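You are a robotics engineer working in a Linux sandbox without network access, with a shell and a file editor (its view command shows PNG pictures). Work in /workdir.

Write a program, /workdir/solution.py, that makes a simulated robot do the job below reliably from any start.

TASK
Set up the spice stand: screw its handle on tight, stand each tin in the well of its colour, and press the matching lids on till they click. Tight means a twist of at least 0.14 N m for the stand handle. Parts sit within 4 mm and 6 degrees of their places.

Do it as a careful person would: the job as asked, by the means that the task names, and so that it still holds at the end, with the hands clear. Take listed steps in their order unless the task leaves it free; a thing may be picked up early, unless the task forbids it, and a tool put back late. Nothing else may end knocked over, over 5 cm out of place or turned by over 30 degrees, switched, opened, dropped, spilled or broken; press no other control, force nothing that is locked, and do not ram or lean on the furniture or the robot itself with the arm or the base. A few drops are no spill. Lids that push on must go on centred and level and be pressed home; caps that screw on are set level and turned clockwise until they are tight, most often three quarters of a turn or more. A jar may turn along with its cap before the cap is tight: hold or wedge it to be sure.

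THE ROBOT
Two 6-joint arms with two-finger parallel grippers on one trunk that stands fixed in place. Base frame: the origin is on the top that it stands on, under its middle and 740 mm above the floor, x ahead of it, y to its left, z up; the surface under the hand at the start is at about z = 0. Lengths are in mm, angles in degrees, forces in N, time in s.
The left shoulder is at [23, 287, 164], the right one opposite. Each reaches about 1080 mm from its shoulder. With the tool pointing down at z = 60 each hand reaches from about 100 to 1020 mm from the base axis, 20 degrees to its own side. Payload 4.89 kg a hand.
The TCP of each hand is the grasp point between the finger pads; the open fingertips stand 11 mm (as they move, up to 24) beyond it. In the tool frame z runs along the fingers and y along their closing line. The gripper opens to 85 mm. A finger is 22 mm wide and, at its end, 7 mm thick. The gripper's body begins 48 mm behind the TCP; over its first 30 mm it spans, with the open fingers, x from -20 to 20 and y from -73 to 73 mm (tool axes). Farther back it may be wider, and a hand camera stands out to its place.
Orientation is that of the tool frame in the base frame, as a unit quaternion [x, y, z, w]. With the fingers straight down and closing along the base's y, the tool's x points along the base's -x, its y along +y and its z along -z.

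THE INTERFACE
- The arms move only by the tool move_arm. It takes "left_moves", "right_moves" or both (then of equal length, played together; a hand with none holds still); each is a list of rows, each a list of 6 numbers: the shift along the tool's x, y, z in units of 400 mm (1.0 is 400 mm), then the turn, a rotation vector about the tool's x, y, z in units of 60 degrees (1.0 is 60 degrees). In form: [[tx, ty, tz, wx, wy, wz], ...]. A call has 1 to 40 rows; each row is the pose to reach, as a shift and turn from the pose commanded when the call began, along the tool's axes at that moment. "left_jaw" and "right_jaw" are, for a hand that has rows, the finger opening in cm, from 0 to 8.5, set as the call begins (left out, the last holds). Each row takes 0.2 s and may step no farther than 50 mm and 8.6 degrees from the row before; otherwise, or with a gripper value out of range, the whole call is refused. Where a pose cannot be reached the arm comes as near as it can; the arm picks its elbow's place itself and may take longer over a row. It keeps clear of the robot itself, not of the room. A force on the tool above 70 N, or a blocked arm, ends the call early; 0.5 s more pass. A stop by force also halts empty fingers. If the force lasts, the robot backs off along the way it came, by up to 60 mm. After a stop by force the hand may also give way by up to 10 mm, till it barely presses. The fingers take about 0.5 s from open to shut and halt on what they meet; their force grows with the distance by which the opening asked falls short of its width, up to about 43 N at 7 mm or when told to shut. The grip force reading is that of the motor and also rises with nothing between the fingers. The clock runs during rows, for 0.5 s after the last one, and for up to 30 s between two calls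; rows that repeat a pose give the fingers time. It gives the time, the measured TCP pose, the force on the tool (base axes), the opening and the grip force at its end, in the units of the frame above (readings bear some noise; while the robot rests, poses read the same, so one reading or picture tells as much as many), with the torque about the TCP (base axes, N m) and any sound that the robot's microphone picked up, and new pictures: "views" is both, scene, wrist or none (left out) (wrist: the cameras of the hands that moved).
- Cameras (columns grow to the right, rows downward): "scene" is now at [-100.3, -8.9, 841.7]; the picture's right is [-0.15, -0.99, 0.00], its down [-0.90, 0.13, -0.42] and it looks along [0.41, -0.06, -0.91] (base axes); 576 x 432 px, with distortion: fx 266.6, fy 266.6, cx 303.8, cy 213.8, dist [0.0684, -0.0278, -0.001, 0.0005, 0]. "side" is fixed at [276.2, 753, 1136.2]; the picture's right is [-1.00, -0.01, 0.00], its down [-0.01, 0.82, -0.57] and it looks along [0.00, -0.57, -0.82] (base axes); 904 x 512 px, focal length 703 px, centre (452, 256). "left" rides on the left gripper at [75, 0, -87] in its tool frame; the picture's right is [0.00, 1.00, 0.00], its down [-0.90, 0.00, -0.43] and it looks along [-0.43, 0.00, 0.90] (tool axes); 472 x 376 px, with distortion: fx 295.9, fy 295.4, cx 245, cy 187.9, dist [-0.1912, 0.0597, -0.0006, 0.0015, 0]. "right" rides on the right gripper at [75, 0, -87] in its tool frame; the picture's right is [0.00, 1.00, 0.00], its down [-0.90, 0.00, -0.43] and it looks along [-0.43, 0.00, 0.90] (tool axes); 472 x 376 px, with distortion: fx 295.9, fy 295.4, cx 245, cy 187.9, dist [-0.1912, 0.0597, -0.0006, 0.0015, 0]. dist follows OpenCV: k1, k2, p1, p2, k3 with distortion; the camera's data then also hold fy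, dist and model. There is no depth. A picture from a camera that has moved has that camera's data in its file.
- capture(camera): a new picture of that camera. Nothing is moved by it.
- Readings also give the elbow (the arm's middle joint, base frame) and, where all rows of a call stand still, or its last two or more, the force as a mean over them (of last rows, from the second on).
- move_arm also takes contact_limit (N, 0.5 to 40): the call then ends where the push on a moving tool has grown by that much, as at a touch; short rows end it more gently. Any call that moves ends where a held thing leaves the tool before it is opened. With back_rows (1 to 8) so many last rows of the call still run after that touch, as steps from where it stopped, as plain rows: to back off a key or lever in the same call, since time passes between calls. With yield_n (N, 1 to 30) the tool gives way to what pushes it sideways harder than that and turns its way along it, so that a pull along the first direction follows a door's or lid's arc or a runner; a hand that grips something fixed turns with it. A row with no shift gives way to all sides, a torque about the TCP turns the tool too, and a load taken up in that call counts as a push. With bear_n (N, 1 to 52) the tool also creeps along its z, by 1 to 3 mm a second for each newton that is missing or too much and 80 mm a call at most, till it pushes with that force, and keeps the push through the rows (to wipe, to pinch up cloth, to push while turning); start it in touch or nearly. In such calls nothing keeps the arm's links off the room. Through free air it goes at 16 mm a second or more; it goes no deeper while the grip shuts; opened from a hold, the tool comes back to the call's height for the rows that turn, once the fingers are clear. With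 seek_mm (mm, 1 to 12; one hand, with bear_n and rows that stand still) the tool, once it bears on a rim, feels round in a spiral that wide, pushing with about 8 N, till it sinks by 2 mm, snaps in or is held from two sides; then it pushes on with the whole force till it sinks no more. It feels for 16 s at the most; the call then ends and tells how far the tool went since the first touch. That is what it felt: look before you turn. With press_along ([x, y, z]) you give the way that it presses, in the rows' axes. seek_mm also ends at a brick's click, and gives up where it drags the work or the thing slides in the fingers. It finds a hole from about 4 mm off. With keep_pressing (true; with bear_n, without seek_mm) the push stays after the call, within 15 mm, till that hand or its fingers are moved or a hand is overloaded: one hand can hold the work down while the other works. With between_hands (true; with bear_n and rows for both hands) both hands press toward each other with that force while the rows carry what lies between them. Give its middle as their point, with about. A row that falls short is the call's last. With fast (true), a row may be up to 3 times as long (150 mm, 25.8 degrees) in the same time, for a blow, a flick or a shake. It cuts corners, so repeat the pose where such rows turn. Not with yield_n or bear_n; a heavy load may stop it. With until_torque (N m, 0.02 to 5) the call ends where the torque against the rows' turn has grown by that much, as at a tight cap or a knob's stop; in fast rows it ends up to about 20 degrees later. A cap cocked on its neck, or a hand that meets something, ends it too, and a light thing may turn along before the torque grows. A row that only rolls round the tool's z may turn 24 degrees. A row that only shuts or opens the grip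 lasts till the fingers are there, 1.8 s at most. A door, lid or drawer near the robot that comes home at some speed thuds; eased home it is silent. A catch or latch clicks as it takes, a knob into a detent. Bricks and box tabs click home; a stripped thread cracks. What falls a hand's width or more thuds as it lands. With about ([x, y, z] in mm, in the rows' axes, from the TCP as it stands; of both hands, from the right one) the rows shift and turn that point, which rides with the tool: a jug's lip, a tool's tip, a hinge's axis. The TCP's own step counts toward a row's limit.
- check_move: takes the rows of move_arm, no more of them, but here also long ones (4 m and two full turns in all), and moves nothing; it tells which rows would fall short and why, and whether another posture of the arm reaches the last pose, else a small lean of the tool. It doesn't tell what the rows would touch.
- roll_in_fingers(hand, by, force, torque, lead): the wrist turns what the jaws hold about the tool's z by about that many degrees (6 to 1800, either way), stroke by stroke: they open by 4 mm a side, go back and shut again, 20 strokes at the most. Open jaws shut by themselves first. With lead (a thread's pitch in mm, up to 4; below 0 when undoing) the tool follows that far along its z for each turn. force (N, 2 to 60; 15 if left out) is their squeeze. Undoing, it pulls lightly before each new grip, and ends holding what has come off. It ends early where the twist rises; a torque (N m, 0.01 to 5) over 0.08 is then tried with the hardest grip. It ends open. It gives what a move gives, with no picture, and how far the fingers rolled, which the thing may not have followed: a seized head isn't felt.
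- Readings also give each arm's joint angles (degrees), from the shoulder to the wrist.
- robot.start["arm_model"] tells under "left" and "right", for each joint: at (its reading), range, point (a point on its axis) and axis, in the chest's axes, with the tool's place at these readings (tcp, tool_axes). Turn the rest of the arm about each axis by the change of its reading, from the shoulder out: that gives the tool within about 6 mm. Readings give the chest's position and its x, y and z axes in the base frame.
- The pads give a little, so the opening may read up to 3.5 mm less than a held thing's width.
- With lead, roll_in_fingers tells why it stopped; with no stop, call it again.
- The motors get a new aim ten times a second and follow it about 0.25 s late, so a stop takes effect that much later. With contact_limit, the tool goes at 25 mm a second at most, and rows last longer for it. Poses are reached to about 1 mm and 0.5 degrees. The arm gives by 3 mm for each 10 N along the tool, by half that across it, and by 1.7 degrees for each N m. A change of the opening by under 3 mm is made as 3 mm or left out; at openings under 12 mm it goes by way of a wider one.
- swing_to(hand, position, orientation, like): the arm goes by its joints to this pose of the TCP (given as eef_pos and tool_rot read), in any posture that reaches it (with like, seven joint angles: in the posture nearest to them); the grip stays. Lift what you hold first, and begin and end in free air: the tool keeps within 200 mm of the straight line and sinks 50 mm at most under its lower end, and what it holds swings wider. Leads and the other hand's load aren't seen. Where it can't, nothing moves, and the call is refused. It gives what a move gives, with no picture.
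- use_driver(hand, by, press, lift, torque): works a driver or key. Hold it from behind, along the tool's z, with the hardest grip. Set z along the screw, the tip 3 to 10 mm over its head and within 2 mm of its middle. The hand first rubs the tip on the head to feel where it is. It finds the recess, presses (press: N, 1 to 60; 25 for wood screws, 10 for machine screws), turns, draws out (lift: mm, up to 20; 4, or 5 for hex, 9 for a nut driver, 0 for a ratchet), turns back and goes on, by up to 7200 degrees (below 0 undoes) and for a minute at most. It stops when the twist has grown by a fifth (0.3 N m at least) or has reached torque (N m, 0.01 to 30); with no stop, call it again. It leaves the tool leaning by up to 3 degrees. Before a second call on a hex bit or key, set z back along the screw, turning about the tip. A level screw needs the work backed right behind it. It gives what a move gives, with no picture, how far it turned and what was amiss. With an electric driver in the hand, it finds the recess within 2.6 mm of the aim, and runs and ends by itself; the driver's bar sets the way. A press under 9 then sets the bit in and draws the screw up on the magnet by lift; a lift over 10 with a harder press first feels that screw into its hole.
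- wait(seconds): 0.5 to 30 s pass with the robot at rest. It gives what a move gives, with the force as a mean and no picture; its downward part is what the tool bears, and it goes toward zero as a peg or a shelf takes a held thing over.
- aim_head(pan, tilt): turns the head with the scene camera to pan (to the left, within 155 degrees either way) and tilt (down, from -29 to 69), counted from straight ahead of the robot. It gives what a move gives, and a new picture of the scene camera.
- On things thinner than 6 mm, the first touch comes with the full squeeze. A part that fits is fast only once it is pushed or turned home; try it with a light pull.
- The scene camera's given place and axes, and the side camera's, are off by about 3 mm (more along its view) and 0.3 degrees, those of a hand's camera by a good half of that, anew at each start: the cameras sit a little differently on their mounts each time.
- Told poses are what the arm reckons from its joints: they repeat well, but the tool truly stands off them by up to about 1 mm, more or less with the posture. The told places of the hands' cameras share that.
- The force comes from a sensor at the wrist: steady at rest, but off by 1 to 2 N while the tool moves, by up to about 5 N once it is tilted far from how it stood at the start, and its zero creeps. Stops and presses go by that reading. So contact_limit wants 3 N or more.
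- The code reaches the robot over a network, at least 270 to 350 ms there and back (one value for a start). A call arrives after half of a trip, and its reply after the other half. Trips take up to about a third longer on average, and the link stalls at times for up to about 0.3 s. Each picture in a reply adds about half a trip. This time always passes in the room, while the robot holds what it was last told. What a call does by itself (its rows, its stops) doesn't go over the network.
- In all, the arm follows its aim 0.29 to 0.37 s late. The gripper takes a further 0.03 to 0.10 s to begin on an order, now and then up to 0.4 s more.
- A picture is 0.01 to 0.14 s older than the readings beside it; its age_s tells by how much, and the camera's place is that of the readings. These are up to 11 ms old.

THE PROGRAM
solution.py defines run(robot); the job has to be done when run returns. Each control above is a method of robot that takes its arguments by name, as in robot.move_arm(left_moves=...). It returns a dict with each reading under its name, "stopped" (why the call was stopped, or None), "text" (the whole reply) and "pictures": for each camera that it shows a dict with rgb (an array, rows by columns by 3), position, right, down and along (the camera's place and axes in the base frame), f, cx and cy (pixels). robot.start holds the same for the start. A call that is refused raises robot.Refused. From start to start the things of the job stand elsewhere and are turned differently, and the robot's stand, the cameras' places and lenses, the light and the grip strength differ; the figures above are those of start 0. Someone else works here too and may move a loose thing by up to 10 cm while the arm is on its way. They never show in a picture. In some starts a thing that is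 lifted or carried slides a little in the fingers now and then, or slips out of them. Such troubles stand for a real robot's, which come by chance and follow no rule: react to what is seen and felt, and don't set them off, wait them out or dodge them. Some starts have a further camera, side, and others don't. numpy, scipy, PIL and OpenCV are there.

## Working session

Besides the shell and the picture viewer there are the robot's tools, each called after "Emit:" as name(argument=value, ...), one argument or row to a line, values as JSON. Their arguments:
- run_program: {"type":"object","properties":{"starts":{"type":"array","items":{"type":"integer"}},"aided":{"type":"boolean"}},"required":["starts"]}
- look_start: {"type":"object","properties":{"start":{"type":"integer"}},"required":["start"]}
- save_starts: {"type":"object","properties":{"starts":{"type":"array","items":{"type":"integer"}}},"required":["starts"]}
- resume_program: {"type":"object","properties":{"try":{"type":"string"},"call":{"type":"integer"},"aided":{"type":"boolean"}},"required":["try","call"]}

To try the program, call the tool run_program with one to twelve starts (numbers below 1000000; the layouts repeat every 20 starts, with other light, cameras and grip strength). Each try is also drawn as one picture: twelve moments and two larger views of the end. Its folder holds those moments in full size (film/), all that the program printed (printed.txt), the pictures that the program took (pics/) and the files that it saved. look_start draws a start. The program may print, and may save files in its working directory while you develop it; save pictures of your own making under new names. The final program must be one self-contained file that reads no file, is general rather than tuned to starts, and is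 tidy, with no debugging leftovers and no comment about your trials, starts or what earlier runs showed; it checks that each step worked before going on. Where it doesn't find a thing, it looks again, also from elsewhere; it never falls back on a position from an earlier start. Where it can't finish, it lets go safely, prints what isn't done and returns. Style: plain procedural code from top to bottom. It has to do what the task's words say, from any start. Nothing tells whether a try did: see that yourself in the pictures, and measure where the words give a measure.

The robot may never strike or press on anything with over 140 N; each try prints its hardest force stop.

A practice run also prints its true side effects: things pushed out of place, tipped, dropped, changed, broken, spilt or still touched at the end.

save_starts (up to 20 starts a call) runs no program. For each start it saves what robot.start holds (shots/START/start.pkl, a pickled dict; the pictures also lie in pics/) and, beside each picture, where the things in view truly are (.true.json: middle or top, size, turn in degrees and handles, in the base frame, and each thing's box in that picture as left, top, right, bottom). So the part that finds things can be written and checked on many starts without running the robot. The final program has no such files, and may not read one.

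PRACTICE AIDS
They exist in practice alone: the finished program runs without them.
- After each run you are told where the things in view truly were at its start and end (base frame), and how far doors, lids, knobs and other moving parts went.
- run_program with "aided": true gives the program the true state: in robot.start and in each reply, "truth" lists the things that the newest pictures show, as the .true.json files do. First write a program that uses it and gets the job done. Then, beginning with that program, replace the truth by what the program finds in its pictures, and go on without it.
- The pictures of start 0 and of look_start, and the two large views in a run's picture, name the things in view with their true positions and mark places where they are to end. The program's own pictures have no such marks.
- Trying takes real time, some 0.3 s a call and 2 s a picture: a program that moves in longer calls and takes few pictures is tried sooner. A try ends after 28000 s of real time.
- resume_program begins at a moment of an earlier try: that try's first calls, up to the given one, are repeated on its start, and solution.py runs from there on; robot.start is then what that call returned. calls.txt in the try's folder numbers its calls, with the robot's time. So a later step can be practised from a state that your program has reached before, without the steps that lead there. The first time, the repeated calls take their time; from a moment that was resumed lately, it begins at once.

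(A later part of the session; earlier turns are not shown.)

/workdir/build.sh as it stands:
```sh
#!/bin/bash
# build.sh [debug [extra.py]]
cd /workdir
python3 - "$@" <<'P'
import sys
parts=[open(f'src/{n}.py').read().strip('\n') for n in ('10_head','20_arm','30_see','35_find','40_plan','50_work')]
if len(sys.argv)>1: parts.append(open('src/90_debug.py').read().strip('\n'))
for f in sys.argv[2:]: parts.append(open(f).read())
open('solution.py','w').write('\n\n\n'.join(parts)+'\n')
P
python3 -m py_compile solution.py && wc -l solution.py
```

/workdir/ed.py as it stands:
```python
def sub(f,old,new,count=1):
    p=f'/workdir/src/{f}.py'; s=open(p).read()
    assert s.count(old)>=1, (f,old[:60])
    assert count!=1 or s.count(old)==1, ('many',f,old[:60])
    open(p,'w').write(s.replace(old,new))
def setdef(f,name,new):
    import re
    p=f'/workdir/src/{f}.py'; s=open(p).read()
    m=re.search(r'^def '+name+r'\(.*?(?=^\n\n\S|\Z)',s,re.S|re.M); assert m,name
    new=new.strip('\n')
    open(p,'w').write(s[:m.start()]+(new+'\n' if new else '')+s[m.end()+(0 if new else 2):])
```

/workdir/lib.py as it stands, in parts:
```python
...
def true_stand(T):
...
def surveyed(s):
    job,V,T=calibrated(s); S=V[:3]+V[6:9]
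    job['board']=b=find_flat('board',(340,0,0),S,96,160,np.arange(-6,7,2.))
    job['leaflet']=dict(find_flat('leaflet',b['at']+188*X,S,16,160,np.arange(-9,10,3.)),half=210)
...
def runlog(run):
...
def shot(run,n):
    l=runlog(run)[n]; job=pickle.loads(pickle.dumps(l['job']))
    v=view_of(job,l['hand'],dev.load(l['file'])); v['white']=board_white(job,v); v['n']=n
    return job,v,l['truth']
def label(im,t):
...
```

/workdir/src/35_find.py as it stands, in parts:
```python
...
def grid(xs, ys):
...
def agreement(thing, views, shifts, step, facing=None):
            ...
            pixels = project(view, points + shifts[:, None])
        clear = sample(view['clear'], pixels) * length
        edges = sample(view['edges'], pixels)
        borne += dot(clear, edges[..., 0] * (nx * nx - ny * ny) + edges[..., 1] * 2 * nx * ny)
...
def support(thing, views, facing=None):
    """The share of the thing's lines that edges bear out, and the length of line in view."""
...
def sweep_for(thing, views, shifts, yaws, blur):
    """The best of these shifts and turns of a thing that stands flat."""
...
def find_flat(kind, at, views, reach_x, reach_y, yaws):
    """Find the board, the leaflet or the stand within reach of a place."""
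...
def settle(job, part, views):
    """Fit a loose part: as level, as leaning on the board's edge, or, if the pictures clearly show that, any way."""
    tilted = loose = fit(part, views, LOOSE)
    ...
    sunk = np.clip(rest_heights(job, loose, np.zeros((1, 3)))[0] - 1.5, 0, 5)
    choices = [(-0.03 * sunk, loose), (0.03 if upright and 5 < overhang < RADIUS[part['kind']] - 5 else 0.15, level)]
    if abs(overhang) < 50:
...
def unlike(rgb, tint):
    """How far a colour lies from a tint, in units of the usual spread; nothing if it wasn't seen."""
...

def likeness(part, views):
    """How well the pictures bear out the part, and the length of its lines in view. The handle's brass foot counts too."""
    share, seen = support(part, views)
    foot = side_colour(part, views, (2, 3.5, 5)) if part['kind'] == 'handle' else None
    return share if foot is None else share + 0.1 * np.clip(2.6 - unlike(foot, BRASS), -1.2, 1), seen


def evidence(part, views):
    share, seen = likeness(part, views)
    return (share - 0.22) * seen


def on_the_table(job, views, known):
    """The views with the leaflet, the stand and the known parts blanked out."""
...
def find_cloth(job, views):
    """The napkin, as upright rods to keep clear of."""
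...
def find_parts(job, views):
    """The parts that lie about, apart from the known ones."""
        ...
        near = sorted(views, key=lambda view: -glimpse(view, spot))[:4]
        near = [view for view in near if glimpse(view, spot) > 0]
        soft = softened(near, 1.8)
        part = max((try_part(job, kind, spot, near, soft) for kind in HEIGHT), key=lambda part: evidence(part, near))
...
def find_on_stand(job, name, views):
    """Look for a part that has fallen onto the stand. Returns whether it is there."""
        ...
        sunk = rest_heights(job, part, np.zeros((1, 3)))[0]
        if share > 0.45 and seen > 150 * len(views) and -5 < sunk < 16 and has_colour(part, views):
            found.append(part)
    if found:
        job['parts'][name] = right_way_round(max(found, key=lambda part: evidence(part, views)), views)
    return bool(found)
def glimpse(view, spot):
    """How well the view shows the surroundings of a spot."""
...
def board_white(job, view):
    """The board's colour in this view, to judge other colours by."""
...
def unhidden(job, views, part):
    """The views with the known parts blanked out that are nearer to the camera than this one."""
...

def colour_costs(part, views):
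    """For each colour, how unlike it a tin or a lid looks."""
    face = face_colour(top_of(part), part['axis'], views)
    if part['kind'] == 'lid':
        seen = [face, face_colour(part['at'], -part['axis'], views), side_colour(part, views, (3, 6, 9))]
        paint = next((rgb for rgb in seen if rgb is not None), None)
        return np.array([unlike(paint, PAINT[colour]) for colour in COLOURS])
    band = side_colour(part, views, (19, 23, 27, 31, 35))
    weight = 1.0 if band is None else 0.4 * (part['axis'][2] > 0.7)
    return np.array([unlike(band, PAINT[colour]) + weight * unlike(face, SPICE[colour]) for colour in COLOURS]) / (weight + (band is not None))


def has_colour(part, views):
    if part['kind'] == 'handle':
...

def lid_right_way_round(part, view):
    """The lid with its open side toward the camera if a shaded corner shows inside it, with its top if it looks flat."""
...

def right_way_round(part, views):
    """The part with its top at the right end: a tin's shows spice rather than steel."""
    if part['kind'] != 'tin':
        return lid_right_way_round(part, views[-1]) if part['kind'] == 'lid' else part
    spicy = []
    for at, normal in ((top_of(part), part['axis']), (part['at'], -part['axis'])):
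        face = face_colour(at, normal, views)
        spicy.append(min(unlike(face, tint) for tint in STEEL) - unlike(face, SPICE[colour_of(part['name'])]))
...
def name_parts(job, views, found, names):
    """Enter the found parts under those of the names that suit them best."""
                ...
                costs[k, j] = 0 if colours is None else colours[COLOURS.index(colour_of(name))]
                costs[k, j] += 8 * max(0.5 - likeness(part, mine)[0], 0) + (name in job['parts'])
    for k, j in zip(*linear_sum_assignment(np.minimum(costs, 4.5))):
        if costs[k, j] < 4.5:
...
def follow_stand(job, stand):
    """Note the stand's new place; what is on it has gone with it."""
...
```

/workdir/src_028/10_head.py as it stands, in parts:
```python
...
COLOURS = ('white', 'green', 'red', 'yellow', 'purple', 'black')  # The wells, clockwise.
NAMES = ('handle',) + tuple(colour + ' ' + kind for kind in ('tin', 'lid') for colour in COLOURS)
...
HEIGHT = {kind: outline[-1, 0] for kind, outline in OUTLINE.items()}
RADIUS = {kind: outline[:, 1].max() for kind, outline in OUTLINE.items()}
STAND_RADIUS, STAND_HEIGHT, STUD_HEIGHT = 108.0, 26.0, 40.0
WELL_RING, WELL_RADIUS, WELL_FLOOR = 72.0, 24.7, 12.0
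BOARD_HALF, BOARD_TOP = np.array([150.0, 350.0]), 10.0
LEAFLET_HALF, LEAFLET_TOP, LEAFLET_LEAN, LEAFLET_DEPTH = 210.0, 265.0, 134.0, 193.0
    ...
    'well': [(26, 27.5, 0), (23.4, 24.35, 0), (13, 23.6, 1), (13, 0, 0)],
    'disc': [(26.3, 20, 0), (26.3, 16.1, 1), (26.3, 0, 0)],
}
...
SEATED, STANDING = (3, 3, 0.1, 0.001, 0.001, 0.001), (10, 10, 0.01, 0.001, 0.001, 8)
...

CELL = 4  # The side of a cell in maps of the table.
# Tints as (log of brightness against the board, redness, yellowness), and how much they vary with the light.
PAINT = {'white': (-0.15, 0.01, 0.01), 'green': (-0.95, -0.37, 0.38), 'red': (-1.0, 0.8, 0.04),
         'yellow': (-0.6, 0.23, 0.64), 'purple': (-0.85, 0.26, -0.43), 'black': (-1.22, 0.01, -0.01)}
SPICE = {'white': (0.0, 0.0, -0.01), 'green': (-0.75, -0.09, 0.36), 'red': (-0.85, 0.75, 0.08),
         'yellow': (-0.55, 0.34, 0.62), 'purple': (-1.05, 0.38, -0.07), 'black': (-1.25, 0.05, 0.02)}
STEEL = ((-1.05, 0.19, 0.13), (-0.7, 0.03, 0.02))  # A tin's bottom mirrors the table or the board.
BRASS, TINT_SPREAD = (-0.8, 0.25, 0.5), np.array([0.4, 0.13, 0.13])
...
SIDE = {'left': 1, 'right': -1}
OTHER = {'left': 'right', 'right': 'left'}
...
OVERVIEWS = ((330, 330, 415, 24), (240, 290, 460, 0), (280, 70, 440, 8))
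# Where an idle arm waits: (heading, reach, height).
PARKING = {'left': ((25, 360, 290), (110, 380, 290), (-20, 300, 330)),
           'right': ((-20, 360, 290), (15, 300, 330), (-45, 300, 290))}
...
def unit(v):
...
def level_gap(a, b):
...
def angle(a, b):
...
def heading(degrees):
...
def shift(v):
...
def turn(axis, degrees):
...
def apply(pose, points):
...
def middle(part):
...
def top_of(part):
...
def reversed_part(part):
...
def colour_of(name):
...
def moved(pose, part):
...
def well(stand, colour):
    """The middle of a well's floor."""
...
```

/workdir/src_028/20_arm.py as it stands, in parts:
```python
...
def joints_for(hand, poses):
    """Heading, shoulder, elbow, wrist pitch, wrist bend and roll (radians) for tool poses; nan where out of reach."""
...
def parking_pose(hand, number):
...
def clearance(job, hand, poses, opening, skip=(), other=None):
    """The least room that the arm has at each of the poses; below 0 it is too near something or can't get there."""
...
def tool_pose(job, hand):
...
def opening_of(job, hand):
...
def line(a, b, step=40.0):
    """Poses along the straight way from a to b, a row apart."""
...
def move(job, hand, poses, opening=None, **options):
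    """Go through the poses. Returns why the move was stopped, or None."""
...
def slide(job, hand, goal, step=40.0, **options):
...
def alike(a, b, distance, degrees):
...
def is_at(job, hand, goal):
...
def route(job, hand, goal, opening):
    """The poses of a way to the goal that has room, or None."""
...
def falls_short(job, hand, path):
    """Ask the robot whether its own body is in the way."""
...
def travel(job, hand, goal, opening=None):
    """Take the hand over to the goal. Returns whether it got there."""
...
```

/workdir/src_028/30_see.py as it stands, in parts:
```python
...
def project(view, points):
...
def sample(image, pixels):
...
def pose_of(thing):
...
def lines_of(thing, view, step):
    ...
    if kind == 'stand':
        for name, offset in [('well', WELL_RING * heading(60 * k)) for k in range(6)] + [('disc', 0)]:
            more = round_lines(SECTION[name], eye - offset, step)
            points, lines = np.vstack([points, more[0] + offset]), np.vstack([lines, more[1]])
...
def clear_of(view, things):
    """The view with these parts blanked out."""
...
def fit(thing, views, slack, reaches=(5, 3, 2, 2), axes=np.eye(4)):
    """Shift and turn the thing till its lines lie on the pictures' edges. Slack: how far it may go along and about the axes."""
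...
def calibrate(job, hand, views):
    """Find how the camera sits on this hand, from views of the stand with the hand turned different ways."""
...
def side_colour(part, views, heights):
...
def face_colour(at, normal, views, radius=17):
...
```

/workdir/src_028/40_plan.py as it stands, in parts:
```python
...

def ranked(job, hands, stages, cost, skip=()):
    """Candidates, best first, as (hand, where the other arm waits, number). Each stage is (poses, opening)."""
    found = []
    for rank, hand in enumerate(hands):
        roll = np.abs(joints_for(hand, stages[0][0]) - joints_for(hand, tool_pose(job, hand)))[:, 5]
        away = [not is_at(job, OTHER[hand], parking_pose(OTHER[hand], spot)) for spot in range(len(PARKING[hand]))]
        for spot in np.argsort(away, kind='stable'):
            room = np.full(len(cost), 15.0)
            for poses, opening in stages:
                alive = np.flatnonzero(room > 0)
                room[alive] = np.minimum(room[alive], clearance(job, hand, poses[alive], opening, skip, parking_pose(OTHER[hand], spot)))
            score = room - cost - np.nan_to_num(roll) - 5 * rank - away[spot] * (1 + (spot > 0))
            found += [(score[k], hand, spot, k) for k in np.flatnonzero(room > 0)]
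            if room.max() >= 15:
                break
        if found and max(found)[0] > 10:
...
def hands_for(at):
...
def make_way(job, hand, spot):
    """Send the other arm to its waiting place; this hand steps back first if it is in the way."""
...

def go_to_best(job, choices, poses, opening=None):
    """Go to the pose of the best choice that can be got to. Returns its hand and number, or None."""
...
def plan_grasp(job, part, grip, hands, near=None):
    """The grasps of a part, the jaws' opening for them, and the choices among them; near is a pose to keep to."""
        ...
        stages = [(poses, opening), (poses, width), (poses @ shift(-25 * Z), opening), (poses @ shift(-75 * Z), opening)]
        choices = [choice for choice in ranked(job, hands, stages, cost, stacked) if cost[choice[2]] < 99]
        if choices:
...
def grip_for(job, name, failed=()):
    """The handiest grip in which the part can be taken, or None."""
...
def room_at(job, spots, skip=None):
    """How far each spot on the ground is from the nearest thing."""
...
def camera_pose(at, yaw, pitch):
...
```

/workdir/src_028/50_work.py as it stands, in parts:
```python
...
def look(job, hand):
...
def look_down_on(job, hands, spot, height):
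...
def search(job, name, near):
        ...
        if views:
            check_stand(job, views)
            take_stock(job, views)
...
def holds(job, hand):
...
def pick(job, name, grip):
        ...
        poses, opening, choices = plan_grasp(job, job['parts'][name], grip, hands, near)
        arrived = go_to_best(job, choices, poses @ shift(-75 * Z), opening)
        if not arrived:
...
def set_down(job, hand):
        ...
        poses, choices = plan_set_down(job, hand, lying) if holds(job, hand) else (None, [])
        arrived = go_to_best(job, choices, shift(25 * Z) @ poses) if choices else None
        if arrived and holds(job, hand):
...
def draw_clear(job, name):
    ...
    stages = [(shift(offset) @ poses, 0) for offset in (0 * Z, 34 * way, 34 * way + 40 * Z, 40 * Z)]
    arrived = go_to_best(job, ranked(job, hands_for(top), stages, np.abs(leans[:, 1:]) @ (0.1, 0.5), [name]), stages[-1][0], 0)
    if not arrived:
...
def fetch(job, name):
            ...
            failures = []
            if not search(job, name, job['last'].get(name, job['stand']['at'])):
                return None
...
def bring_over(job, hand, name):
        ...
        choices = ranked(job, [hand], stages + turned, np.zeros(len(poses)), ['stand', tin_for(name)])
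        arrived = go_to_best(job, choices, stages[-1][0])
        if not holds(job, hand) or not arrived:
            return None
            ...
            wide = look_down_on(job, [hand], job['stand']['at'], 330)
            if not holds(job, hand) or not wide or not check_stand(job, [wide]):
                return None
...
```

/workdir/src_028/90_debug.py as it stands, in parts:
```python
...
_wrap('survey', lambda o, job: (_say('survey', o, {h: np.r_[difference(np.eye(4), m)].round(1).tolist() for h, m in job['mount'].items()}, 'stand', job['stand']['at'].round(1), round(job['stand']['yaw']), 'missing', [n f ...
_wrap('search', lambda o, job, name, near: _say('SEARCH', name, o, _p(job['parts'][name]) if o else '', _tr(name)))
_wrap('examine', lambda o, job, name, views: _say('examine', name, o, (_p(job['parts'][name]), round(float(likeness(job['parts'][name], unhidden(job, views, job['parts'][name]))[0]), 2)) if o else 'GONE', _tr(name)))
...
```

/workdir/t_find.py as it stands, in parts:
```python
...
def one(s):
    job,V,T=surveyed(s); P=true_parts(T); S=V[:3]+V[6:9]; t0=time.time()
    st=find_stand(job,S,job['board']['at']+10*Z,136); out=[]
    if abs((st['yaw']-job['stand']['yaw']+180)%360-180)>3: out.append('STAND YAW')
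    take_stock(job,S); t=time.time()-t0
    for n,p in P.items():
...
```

```bash
cd /workdir && cat > e13.py <<'E'
exec(open('ed.py').read())
# ---- the stand with tins in it
sub('10_head',"""    'disc': [""","""    'filled well': [(55, 23.5, 0), (65, 23.5, 1), (65, 0, 0)],
    'disc': [""")
sub('30_see',"""        for name, offset in [('well', WELL_RING * heading(60 * k)) for k in range(6)] + [('disc', 0)]:
""","""        for name, offset in [(name, WELL_RING * heading(-60 * k)) for k, name in enumerate(thing['wells'])] + [('disc', 0)]:
""")
setdef('35_find','find_flat','''def find_flat(thing, views, reach_x, reach_y, yaws):
    """Find the board, the leaflet or the stand within reach of where it is said to be."""
    thing = dict(thing, axis=Z)
    thing = sweep_for(thing, views, grid(np.arange(-reach_x, reach_x + 1, 8), np.arange(-reach_y, reach_y + 1, 8)), yaws, 6)
    near = np.arange(-12, 13, 3)
    thing = sweep_for(thing, views, grid(near, near), thing['yaw'] + np.linspace(-1, 1, 7) * (yaws[1] - yaws[0]), 2.5)
    return fit(thing, views, STANDING)
''')
setdef('35_find','find_stand','''def wells_of(job):
    return ['filled well' if colour + ' tin' in job['placed'] else 'well' for colour in COLOURS]


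def find_stand(job, views, near, reach):
    """The stand, turned so that its wells, or the tins and lids on them, have the colours that are seen."""
    wells = wells_of(job)
    stand = find_flat({'kind': 'stand', 'at': near, 'wells': wells}, views, reach, reach, np.arange(0, 60 if len(set(wells)) == 1 else 360, 12.0))
    choices = [dict(stand, yaw=stand['yaw'] + 60 * turns) for turns in range(6)]
    costs = np.zeros(6)
    for colour in COLOURS:
        tin, lid = (colour + ' ' + kind in job['placed'] for kind in ('tin', 'lid'))
        tint = (SPICE if tin and not lid else PAINT)[colour]
        costs += [unlike(face_colour(well(choice, colour) + tin * HEIGHT['tin'] * Z, Z, views), tint) for choice in choices]
    return fit(choices[costs.argmin()], views, STANDING)
''')
setdef('50_work','check_stand','''def check_stand(job, views, anew=False):
    """Measure the stand again if it is in view; find it anew if asked to or if it has moved. Returns whether it was seen."""
    bare = [clear_of(view, job['parts'].values()) for view in views]
    stand = fit(dict(job['stand'], wells=wells_of(job)), bare, (3, 3, 0.01, 0.001, 0.001, 3 if 'well' in wells_of(job) else 0.001))
    share, seen = support(stand, bare)
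    if anew or (share < 0.3 and seen > 300):
        stand = find_stand(job, views, job['stand']['at'], 120)
        share, seen = support(stand, views)
    if share < (0.3 if seen > 300 else 0.5) or seen < 120:
        return False
    follow_stand(job, stand)
    return True
''')
sub('50_work',"not check_stand(job, [wide]):","not check_stand(job, [wide], anew=True):")
# ---- likeness, settle
setdef('35_find','likeness','''def likeness(part, views):
    """How well the pictures bear out the part in every direction, and the length of its lines in view.

    The handle's brass foot counts too.
    """
    share, seen = support(part, views)
    if share > 0.25:
        share = min(share, *(1.6 * support(part, views, facing)[0] for facing in heading(np.arange(0, 180, 45))))
    foot = side_colour(part, views, (2, 3.5, 5)) if part['kind'] == 'handle' else None
    return share if foot is None else share + 0.1 * np.clip(2.6 - unlike(foot, BRASS), -1.2, 1), seen
''')
sub('35_find','''or, if the pictures clearly show that, any way."""''','''or, next to a prop and if clearly seen so, any way."""''')
sub('35_find',"""    choices = [(-0.03 * sunk, loose), (0.03""","""    propped = room_at(job, middle(level)[None], part['name'])[0] < max(RADIUS[part['kind']], HEIGHT[part['kind']] / 2) + 6
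    choices = [(-0.03 * sunk - 0.3 * (not propped), loose), (0.03""")
# ---- flat views
sub('35_find',"""        clear = sample(view['clear'], pixels)
        total, count""","""        clear = sample(view['clear'], pixels) * (angle(view['pose'][:3, 3] - cells, Z) < FLATTEST)
        total, count""")
sub('10_head',"""CELL = 4  # The side of a cell in maps of the table.
""","""CELL = 4  # The side of a cell in maps of the table.
FLATTEST = 64  # How far from straight down a line of sight may lean in a search.
""")
sub('35_find',"""        near = [view for view in near if glimpse(view, spot) > 0]
""","""        near = near[:1] + [view for view in near[1:] if glimpse(view, spot) > 0]
""")
# ---- ends of tins and lids
setdef('35_find','lid_right_way_round','''def far_rim(part, view, profile):
    """The colours along a profile of (height, radius) round the far side of the part's top; None if that isn't seen well."""
    pose = pose_of(part)
    eye = (view['pose'][:3, 3] - top_of(part)) @ pose[:3, :3]
    ring = heading(np.degrees(np.arctan2(-eye[1], -eye[0])) + np.arange(-60, 61, 5))
    pixels = project(view, apply(pose, [ring * r + Z * h for h, r in profile]))
    colours = sample(view['rgb'], pixels)[:, sample(view['clear'], pixels).all(0)]
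    return colours if colours.shape[1] > 9 and 17 < angle(eye, Z) < 62 and np.linalg.norm(eye) < 260 else None


def hollowness(lid, view):
    """Above 0 if a shaded corner shows inside the lid's top, below 0 if that looks flat."""
    colours = far_rim(lid, view, [(2.5, 14), (2.5, 16), (2.5, 18), (2.5, 20), (2.5, 22), (4.5, 22.4), (6.5, 22.4)])
    if colours is None:
        return 0.0
    light = np.log(colours.max(-1) + 20)
    light = np.median(light - light.mean(0), 1)
    shade = np.abs(np.diff(light, 2)).sum() + 2 * (np.linspace(light[0], light[-1], len(light)) - light).max()
    return (shade - 0.17) / 0.07


def spiciness(tin, views):
    """Above 0 if the tin's top shows spice, and on a lying tin a shining wall beyond it; below 0 if it shows steel."""
    face = face_colour(top_of(tin), tin['axis'], views)
    score = np.clip(min(unlike(face, tint) for tint in STEEL) - unlike(face, SPICE[colour_of(tin['name'])]), -2.5, 2.5)
    colours = far_rim(tin, views[-1], [(HEIGHT['tin'], r) for r in np.arange(17, 26.5, 1 / 3)])
    if colours is None or abs(tin['axis'][2]) > 0.7:
        return score
    light = cv2.blur(np.log(colours.min(-1) + 15), (3, 1))
    shine = np.sort((light[6:-6] - np.maximum(light[:-12], light[12:])).max(0))[-3]
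    return score + np.clip((shine - 0.19) * 15, -2, 2)
''')
setdef('35_find','right_way_round','''def right_way_round(part, views):
    """The part with its top at the right end: a tin's shows spice, a lid's is flat."""
    turned = reversed_part(part)
    if part['kind'] == 'tin':
        return turned if spiciness(turned, views) - spiciness(part, views) > (1.2 if part['axis'][2] > 0.7 else 0.3) else part
    return turned if part['kind'] == 'lid' and hollowness(part, views[-1]) - hollowness(turned, views[-1]) > 1 else part
''')
setdef('35_find','colour_costs','''def colour_costs(part, views):
    """For each colour, how unlike it a tin or a lid looks."""
    ends = face_colour(top_of(part), part['axis'], views), face_colour(part['at'], -part['axis'], views)
    if part['kind'] == 'lid':
        paint = next((rgb for rgb in (*ends, side_colour(part, views, (3, 6, 9))) if rgb is not None), None)
        return np.array([unlike(paint, PAINT[colour]) for colour in COLOURS])
    band = side_colour(part, views, (19, 23, 27, 31, 35))
    face = ends[0] if ends[0] is not None else ends[1]
    steel = min(unlike(face, tint) for tint in STEEL) + 1.5
    aslant = max(np.linalg.norm(np.cross(unit(view['pose'][:3, 3] - middle(part)), part['axis'])) for view in views)
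    weight = 0 if band is None else np.clip((aslant - 0.45) * 2.5, 0.2, 0.75)
    return np.array([weight * unlike(band, PAINT[colour]) + (1 - weight) * min(unlike(face, SPICE[colour]), steel) for colour in COLOURS])
''')
# ---- naming
sub('35_find'," + (name in job['parts'])\n","\n")
setdef('35_find','take_stock','''def missing(job):
    return [name for name in NAMES if name not in job['parts'] and name != job['held']]


def take_stock(job, views):
    """Forget the loose parts that are no longer where they were, and look for those that are missing."""
    for name in sorted(job['parts'].keys() - job['placed']):
        part = job['parts'][name]
        mine = unhidden(job, views, part)
        share, seen = likeness(part, mine)
        if seen > 120 and share < 0.33:
            nearby = settle(job, part, mine)
            share = likeness(nearby, mine)[0]
            if share > 0.35:
                job['parts'][name] = nearby
            elif share < 0.2:
                job['last'][name] = middle(job['parts'].pop(name))
    if missing(job):
        name_parts(job, views, find_parts(job, views), missing(job))


def name_afresh(job, views):
    """Find the loose parts in views of the whole table, and deal out the names among them and those known before."""
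    found = find_parts(job, views) + [job['parts'].pop(name) for name in sorted(job['parts'].keys() - job['placed'])]
    name_parts(job, views, found, missing(job))
''')
sub('35_find',"""        if share > 0.45 and seen > 150 * len(views) and -5 < sunk < 16 and has_colour(part, views):
""","""        rivals = [support(fit(other, views, SEATED), views)[0] for other in job['parts'].values() if level_gap(middle(other), middle(part)) < 15]
        if share > max([0.45] + rivals) and seen > 150 * len(views) and -5 < sunk < 16 and has_colour(part, views):
""")
setdef('50_work','survey','''def overviews(job, offset):
    """Views of the whole table, from places that are shifted by the offset."""
    views = []
    for hand, side in SIDE.items():
        make_way(job, hand, 0)
        for x, y, z, pitch in OVERVIEWS:
            if travel(job, hand, camera_pose(np.add((x, y, z), offset) * (1, side, 1), 0, pitch)):
                views.append(look(job, hand))
    return views


def survey(job):
    """Find the board, the leaflet and the stand, calibrate both cameras, and find the parts. Returns whether that worked."""
    for hand in SIDE:
        start = tool_pose(job, hand)
        slide(job, hand, shift([min(410 - start[0, 3], 0), 0, 300 - start[2, 3]]) @ start)
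    views = []
    for offset in OVERVIEW_OFFSETS:
        views += overviews(job, offset)
        board = find_flat({'kind': 'board', 'at': 340 * X}, views, 96, 160, np.arange(-8, 9, 2.0))
        for view in views:
            view['white'] = board_white(dict(job, board=board), view)
        stand = find_stand(job, views, board['at'] + BOARD_TOP * Z, 136)
        if min(support(board, views)[0], support(stand, views)[0]) > 0.4:
            break
    else:
        return False
    leaflet = {'kind': 'leaflet', 'at': board['at'] + 188 * X, 'half': LEAFLET_HALF}
    job.update(board=board, stand=stand, leaflet=find_flat(leaflet, views, 16, 160, np.arange(-9, 10, 3.0)))
    for hand in ('right', 'left'):
        close = [view for view in views if view['hand'] == hand][-1:]
        make_way(job, hand, 0)
        for yaw in (-90, 0, 90):
            if travel(job, hand, shift(stand['at'] + 155 * Z) @ turn(Z, yaw) @ turn(Y, 180) @ shift(10 * X)):
                close.append(look(job, hand))
        job['stand'] = calibrate(job, hand, close)
    for view in views:
        view['pose'] = view['told'] @ job['mount'][view['hand']]
    job['board'] = fit(board, views, STANDING)
    job['clutter'] = find_cloth(job, on_the_table(job, views, []))
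    name_afresh(job, views)
    return True
''')
sub('10_head',"""# Where an idle arm""","""OVERVIEW_OFFSETS = ((0, 0, 0), (-50, 60, -30))
# Where an idle arm""")
setdef('50_work','search','''def look_round(job, name, spot, looks):
    """Look for a part round about a spot, once or from two places. Returns whether it was found."""
    places = [(spot, 330), (spot - np.copysign(70, spot[1]) * Y, 300)][:looks]
    views = [view for view in (look_down_on(job, hands_for(spot), *place) for place in places) if view]
    if views:
        check_stand(job, views)
        take_stock(job, views)
    return name in job['parts'] or (bool(views) and level_gap(spot, job['stand']['at']) < STAND_RADIUS + 50 and find_on_stand(job, name, views))


def search(job, name):
    """Look for a part: where it last was, over the whole table, on the stand, then closely place by place."""
    stand = job['stand']['at'] * [1, 1, 0]
    if name in job['last'] and look_round(job, name, job['last'][name] * [1, 1, 0], 2):
        return True
    views = overviews(job, OVERVIEW_OFFSETS[1])
    if views:
        check_stand(job, views)
        name_afresh(job, views)
    spots = sorted(grid((180, 400, 560), np.arange(-560, 561, 225)) + stand * Y, key=lambda spot: level_gap(spot, job['last'].get(name, stand)))
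    return name in job['parts'] or look_round(job, name, stand, 2) or any(look_round(job, name, spot, 1) for spot in spots)
''')
sub('50_work',"search(job, name, job['last'].get(name, job['stand']['at']))","search(job, name)")
sub('90_debug',"lambda o, job, name, near: _say('SEARCH'","lambda o, job, name: _say('SEARCH'")
# ---- choices
setdef('40_plan','ranked','''def ranked(job, hands, stages, cost, skip=()):
    """Candidates, best first, as (hand, where the other arm waits, number). Each stage is (poses, opening)."""
    found = []
    for rank, hand in enumerate(hands):
        roll = np.abs(joints_for(hand, stages[0][0]) - joints_for(hand, tool_pose(job, hand)))[:, 5]
        for spot in range(len(PARKING[hand])):
            parked = parking_pose(OTHER[hand], spot)
            room = np.where(cost < 99, 15.0, 0)
            for poses, opening in stages:
                alive = np.flatnonzero(room > 0)
                room[alive] = np.minimum(room[alive], clearance(job, hand, poses[alive], opening, skip, parked))
            score = room - cost - np.nan_to_num(roll) - 5 * rank - (0 if is_at(job, OTHER[hand], parked) else 1 + (spot > 0))
            found += [(score[k], hand, spot, k) for k in np.flatnonzero(room > 0)]
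    return [entry[1:] for entry in sorted(found, reverse=True)]
''')
sub('40_plan',"choices = [choice for choice in ranked(job, hands, stages, cost, stacked) if cost[choice[2]] < 99]","choices = ranked(job, hands, stages, cost, stacked)")
setdef('40_plan','go_to_best','''def go_to_best(job, choices, poses, opening=None, onward=None):
    """Go to the pose of the best choice that can be got to, and onward from. Returns its hand and number, or None."""
    loaded, choices = job['held'], list(choices)
    for _ in range(min(len(choices), 10)):
        hand, spot, k = choices.pop(0)
        if make_way(job, hand, spot) and travel(job, hand, poses[k], opening, None if onward is None else onward[k]):
            return hand, k
        if loaded and not holds(job, hand):
            break
        choices.sort(key=lambda choice: choice[0] == hand and alike(poses[choice[2]], poses[k], 50, 25))
    return None
''')
setdef('20_arm','travel','''def travel(job, hand, goal, opening=None, onward=None):
    """Take the hand over to the goal, unless it couldn't go on from there to the onward pose. Returns whether it got there."""
    if is_at(job, hand, goal) and opening is None:
        return True
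    path = route(job, hand, goal, max(opening or 0, opening_of(job, hand)))
    if path is None or (onward is not None and falls_short(job, hand, np.concatenate([path, line(goal, onward)]))):
        return False
    return not move(job, hand, path, opening) and is_at(job, hand, goal)
''')
sub('50_work',"go_to_best(job, choices, poses @ shift(-75 * Z), opening)","go_to_best(job, choices, poses @ shift(-75 * Z), opening, poses)")
sub('50_work',"go_to_best(job, choices, shift(25 * Z) @ poses) if","go_to_best(job, choices, shift(25 * Z) @ poses, onward=poses) if")
sub('50_work',"arrived = go_to_best(job, choices, stages[-1][0])\n","arrived = go_to_best(job, choices, stages[-1][0], onward=poses)\n")
sub('50_work',"[name]), stages[-1][0], 0)","[name]), stages[-1][0], 0, stages[1][0])")
E
python3 e13.py && ./build.sh debug && cat t_find.py && grep -n "find_flat\|'kind':'stand'" lib.py t_*.py
```

```text
1901 solution.py
exec(open('/workdir/lib.py').read())
import pickle
from multiprocessing import Pool
cv2.setNumThreads(1)
def one(s):
    job,V,T=surveyed(s); P=true_parts(T); S=V[:3]+V[6:9]; t0=time.time()
    st=find_stand(job,S,job['board']['at']+10*Z,136); out=[]
    if abs((st['yaw']-job['stand']['yaw']+180)%360-180)>3: out.append('STAND YAW')
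    take_stock(job,S); t=time.time()-t0
    for n,p in P.items():
        f=job['parts'].get(n)
        if f is None: out.append(f'MISS {n} {p["c"]} {p["tilt"]}'); continue
        e=np.linalg.norm(middle(f)-p['c']); tl=angle(f['axis'],Z)
        if e>4.5 or abs(tl-p['tilt'])>15: out.append(f"{n} e{e:.0f} t{tl:.0f}/{p['tilt']}")
    pickle.dump(job,open(f'/tmp/J{s}.pk','wb'))
    for h in SIDE: set_pose(job,h,parking_pose(h,0),85)
    for n in NAMES:
        f=job['parts'].pop(n,None)
        if f is None: continue
        for sl in (0,)*bool(f['axis'][2]>.7)+slants_for(f):
            ch=plan_grasp(job,n,f,sl,hands_for(f['at']))[2]
            if ch: break
        if not ch: out.append(f'NO GRASP {n} {middle(f).round()} {f["axis"].round(1)}')
        elif sl not in(0,60) or ch[0][0]!=hands_for(f['at'])[0] or ch[0][1]: out.append(f'{n}@{sl}:{ch[0][0]}{ch[0][1]}')
    return f"{s} {t:.0f}s | "+'; '.join(out)
with Pool(2) as p: print(*p.map(one,range(20)),sep='\n')
lib.py:41:    return {'kind':'stand','at':np.array(T['spice stand']['centre'],float)-20*Z,'axis':Z,'yaw':T['spice stand']['yaw']+180}
lib.py:80:    job['board']=b=find_flat('board',(340,0,0),S,96,160,np.arange(-6,7,2.))
lib.py:81:    job['leaflet']=dict(find_flat('leaflet',b['at']+188*X,S,16,160,np.arange(-9,10,3.)),half=210)
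```

```bash
cd /workdir && python3 - <<'E'
s=open('lib.py').read()
s=s.replace("'yaw':T['spice stand']['yaw']+180}","'yaw':T['spice stand']['yaw']+180,'wells':['well']*6}")
s=s.replace("find_flat('board',(340,0,0),S","find_flat({'kind':'board','at':340*X},S").replace("find_flat('leaflet',b['at']+188*X,S","find_flat({'kind':'leaflet','at':b['at']+188*X},S")
s=s.replace("job=pickle.loads(pickle.dumps(l['job']))\n","job=pickle.loads(pickle.dumps(l['job']))\n    if job['stand']: job['stand'].setdefault('wells',wells_of(job))\n")
open('lib.py','w').write(s)
s=open('t_find.py').read()
s=s.replace("take_stock(job,S)","name_afresh(job,S)")
a=s.index("        f=job['parts'].pop(n,None)"); b=s.index("    return f\"{s}")
s=s[:a]+"""        if n not in job['parts']: continue
        g=grip_for(job,n); f=job['parts'][n]
        if not g: out.append(f'NO GRASP {n} {middle(f).round()} {f["axis"].round(1)}')
        else:
            ch=plan_grasp(job,f,g,hands_for(f['at']))[2]
            if g[0] not in(0,60) or ch[0][0]!=hands_for(f['at'])[0] or ch[0][1]: out.append(f'{n}@{g[0]}:{ch[0][0]}{ch[0][1]}')
        job['parts'].pop(n)
"""+s[b:]
open('t_find.py','w').write(s)
E
time python3 t_find.py
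```

```text
0 16s | handle@60:left0
1 15s | 
2 15s | white tin@0:right1; yellow lid@0:left0; purple lid@0:left2
3 17s | handle@90:left0; white tin@0:right0; purple lid@0:left0
4 15s | 
5 15s | purple lid e5 t18/19; white tin@60:right2; red lid@0:left0
6 17s | white tin@0:right1; purple lid@0:left0
7 15s | white tin@0:right1; yellow lid@0:left1
8 17s | white tin@0:right0; yellow lid@0:left2
9 15s | 
10 15s | white tin@0:right1; yellow lid@0:left0; purple lid@0:left2
11 14s | yellow lid@0:left0
12 13s | handle@60:left0
13 12s | purple lid@0:left1
14 17s | handle@60:left0; green tin@75:left0; yellow lid@0:left0
15 12s | white tin@0:right1; red lid@0:left0
16 22s | white tin@0:right1; green tin@75:left0
17 12s | white tin@0:right1
18 13s | white tin@60:right1; purple lid@0:left2
19 16s | 
real	3m15.316s
user	5m59.110s
sys	0m0.857s
```

```bash
cd /workdir && time python3 t_ex.py 026_start55 028_start60 028_start61 028_start62 028_start63 028_start64 028_start65 028_start66 028_start67 028_start74 | tail -40
```

```text
361 median 1.3 time 0.7766280207277335
('026_start55', 9, 'white lid', 3.2, 0, 0.44)
('026_start55', 15, 'white lid', 3.0, -180, 0.66)
('026_start55', 17, 'white lid', 3.2, -180, 0.64)
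('026_start55', 33, 'white lid', 2.0, -180, 0.6)
('026_start55', 109, 'green lid', 3.7, 0, 0.62)
('028_start60', 106, 'white tin', 3.9, 0, 0.45)
('028_start63', 246, 'white tin', 3.1, 0, 0.52)
('028_start63', 433, 'red lid', 3.2, 0, 0.8)
('028_start74', 219, 'green tin', 3.8, 0, 0.67)
real	0m43.618s
user	1m23.866s
sys	0m2.108s
```

```bash
cd /workdir && cat > /tmp/a.py <<'E'
exec(open('lib.py').read())
from multiprocessing import Pool
np.set_printoptions(suppress=True,precision=1)
def one(run):
    out=[];wide=[]
    for n,l in runlog(run).items():
        j=l['job']; T=l['truth']
        if not j['stand'] or n<47 or len(j['placed'])<2: continue
        P=np.array(j['now'][l['hand']+'_eef_pos'])
        if level_gap(P,j['stand']['at'])>130: continue
        job,v,T=shot(run,n); true=true_stand(T)
        if abs((job['stand']['yaw']-true['yaw']+180)%360-180)>3: 
            follow_stand(job,dict(job['stand'],yaw=true['yaw']))
        if job['held']: v=clear_of(v,[moved(tool_pose(job,v['hand']),job['load'][v['hand']])])
        before=job['stand']
        if P[2]>200 and len(wide)<4:
            j2=pickle.loads(pickle.dumps(job)); follow_stand(j2,dict(before,at=before['at']+[50,-60,0],yaw=before['yaw']+100)); t=time.time()
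            ok=check_stand(j2,[v],True); wide.append(f"{n}:{ok} {len(job['placed'])} d{level_gap(j2['stand']['at'],true['at']):.1f} y{(j2['stand']['yaw']-true['yaw']+180)%360-180:.1f} s{support(j2['stand'],[v])[0]:.2f} {time.time()-t:.0f}s")
        ok=check_stand(job,[v])
        out.append((n,ok,level_gap(job['stand']['at'],before['at']),job['stand']['yaw']-before['yaw']))
    o=np.array(out,float)
    return f"{run} {len(o)} unseen {o[o[:,1]==0,0]} maxshift {o[:,2].max():.1f} @{o[o[:,2].argmax(),0]} maxyaw {np.abs(o[:,3]).max():.1f} sumyaw {o[:,3].sum():.1f} | "+'; '.join(wide)
with Pool(2) as p: print(*p.map(one,[f'028_start{s}' for s in (60,61,62,63,64,65,66,67,74,78)]),sep='\n')
E
python3 /tmp/a.py
```

```text
multiprocessing.pool.RemoteTraceback: 
"""
Traceback (most recent call last):
  File "/tmp/a.py", line 11, in one
    job,v,T=shot(run,n); true=true_stand(T)
                              ~~~~~~~~~~^^^
  File "<string>", line 41, in true_stand
KeyError: 'spice stand'
"""

The above exception was the direct cause of the following exception:

Traceback (most recent call last):
  File "/tmp/a.py", line 23, in <module>
    with Pool(2) as p: print(*p.map(one,[f'028_start{s}' for s in (60,61,62,63,64,65,66,67,74,78)]),sep='\n')
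                              ~~~~~^^^^^^^^^^^^^^^^^^^^^^^^^^^^^^^^^^^^^^^^^^^^^^^^^^^^^^^^^^^^^^^^
KeyError: 'spice stand'
```

```bash
cd /workdir && sed -i "s/true=true_stand(T)$/true=true_stand({'spice stand':T['stand']})/" /tmp/a.py && cp /tmp/a.py t_stand.py && python3 t_stand.py
```

```text
028_start60 49 unseen [266.] maxshift 1.2 @261.0 maxyaw 0.5 sumyaw -0.0 | 
028_start61 40 unseen [293. 315. 318. 340. 343.] maxshift 1.1 @156.0 maxyaw 0.4 sumyaw -0.2 | 
028_start62 53 unseen [265. 287. 290. 322. 325. 331. 334. 386. 389.] maxshift 3.4 @412.0 maxyaw 0.8 sumyaw -0.6 | 412:True 12 d1.8 y-1.9 s0.49 0s; 434:True 12 d0.7 y-1.7 s0.52 0s; 440:True 12 d0.8 y-1.9 s0.52 0s; 446:True 12 d1.1 y-1.8 s0.52 0s
028_start63 130 unseen [387. 409. 412. 418. 421. 446. 452. 455.] maxshift 3.4 @279.0 maxyaw 0.6 sumyaw 0.0 | 496:True 10 d1.2 y-1.3 s0.57 0s; 502:True 10 d1.2 y-1.4 s0.58 0s; 508:True 10 d1.2 y-1.2 s0.57 0s; 515:True 10 d1.4 y1.5 s0.56 0s
028_start64 40 unseen [259. 357. 360. 382. 385.] maxshift 1.7 @254.0 maxyaw 0.5 sumyaw -0.2 | 
028_start65 40 unseen [289. 311. 314. 338. 341.] maxshift 1.7 @363.0 maxyaw 0.7 sumyaw -1.1 | 
028_start66 40 unseen [243. 265. 268. 365. 368.] maxshift 1.6 @133.0 maxyaw 1.0 sumyaw -0.3 | 
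028_start67 46 unseen [303. 378. 381. 387. 390. 396. 399.] maxshift 2.4 @421.0 maxyaw 1.0 sumyaw 1.2 | 
028_start74 40 unseen [374. 396. 399. 450. 453.] maxshift 2.7 @245.0 maxyaw 0.5 sumyaw 0.2 | 
028_start78 26 unseen [1007.] maxshift 1.6 @1030.0 maxyaw 0.6 sumyaw 0.5 | 
```

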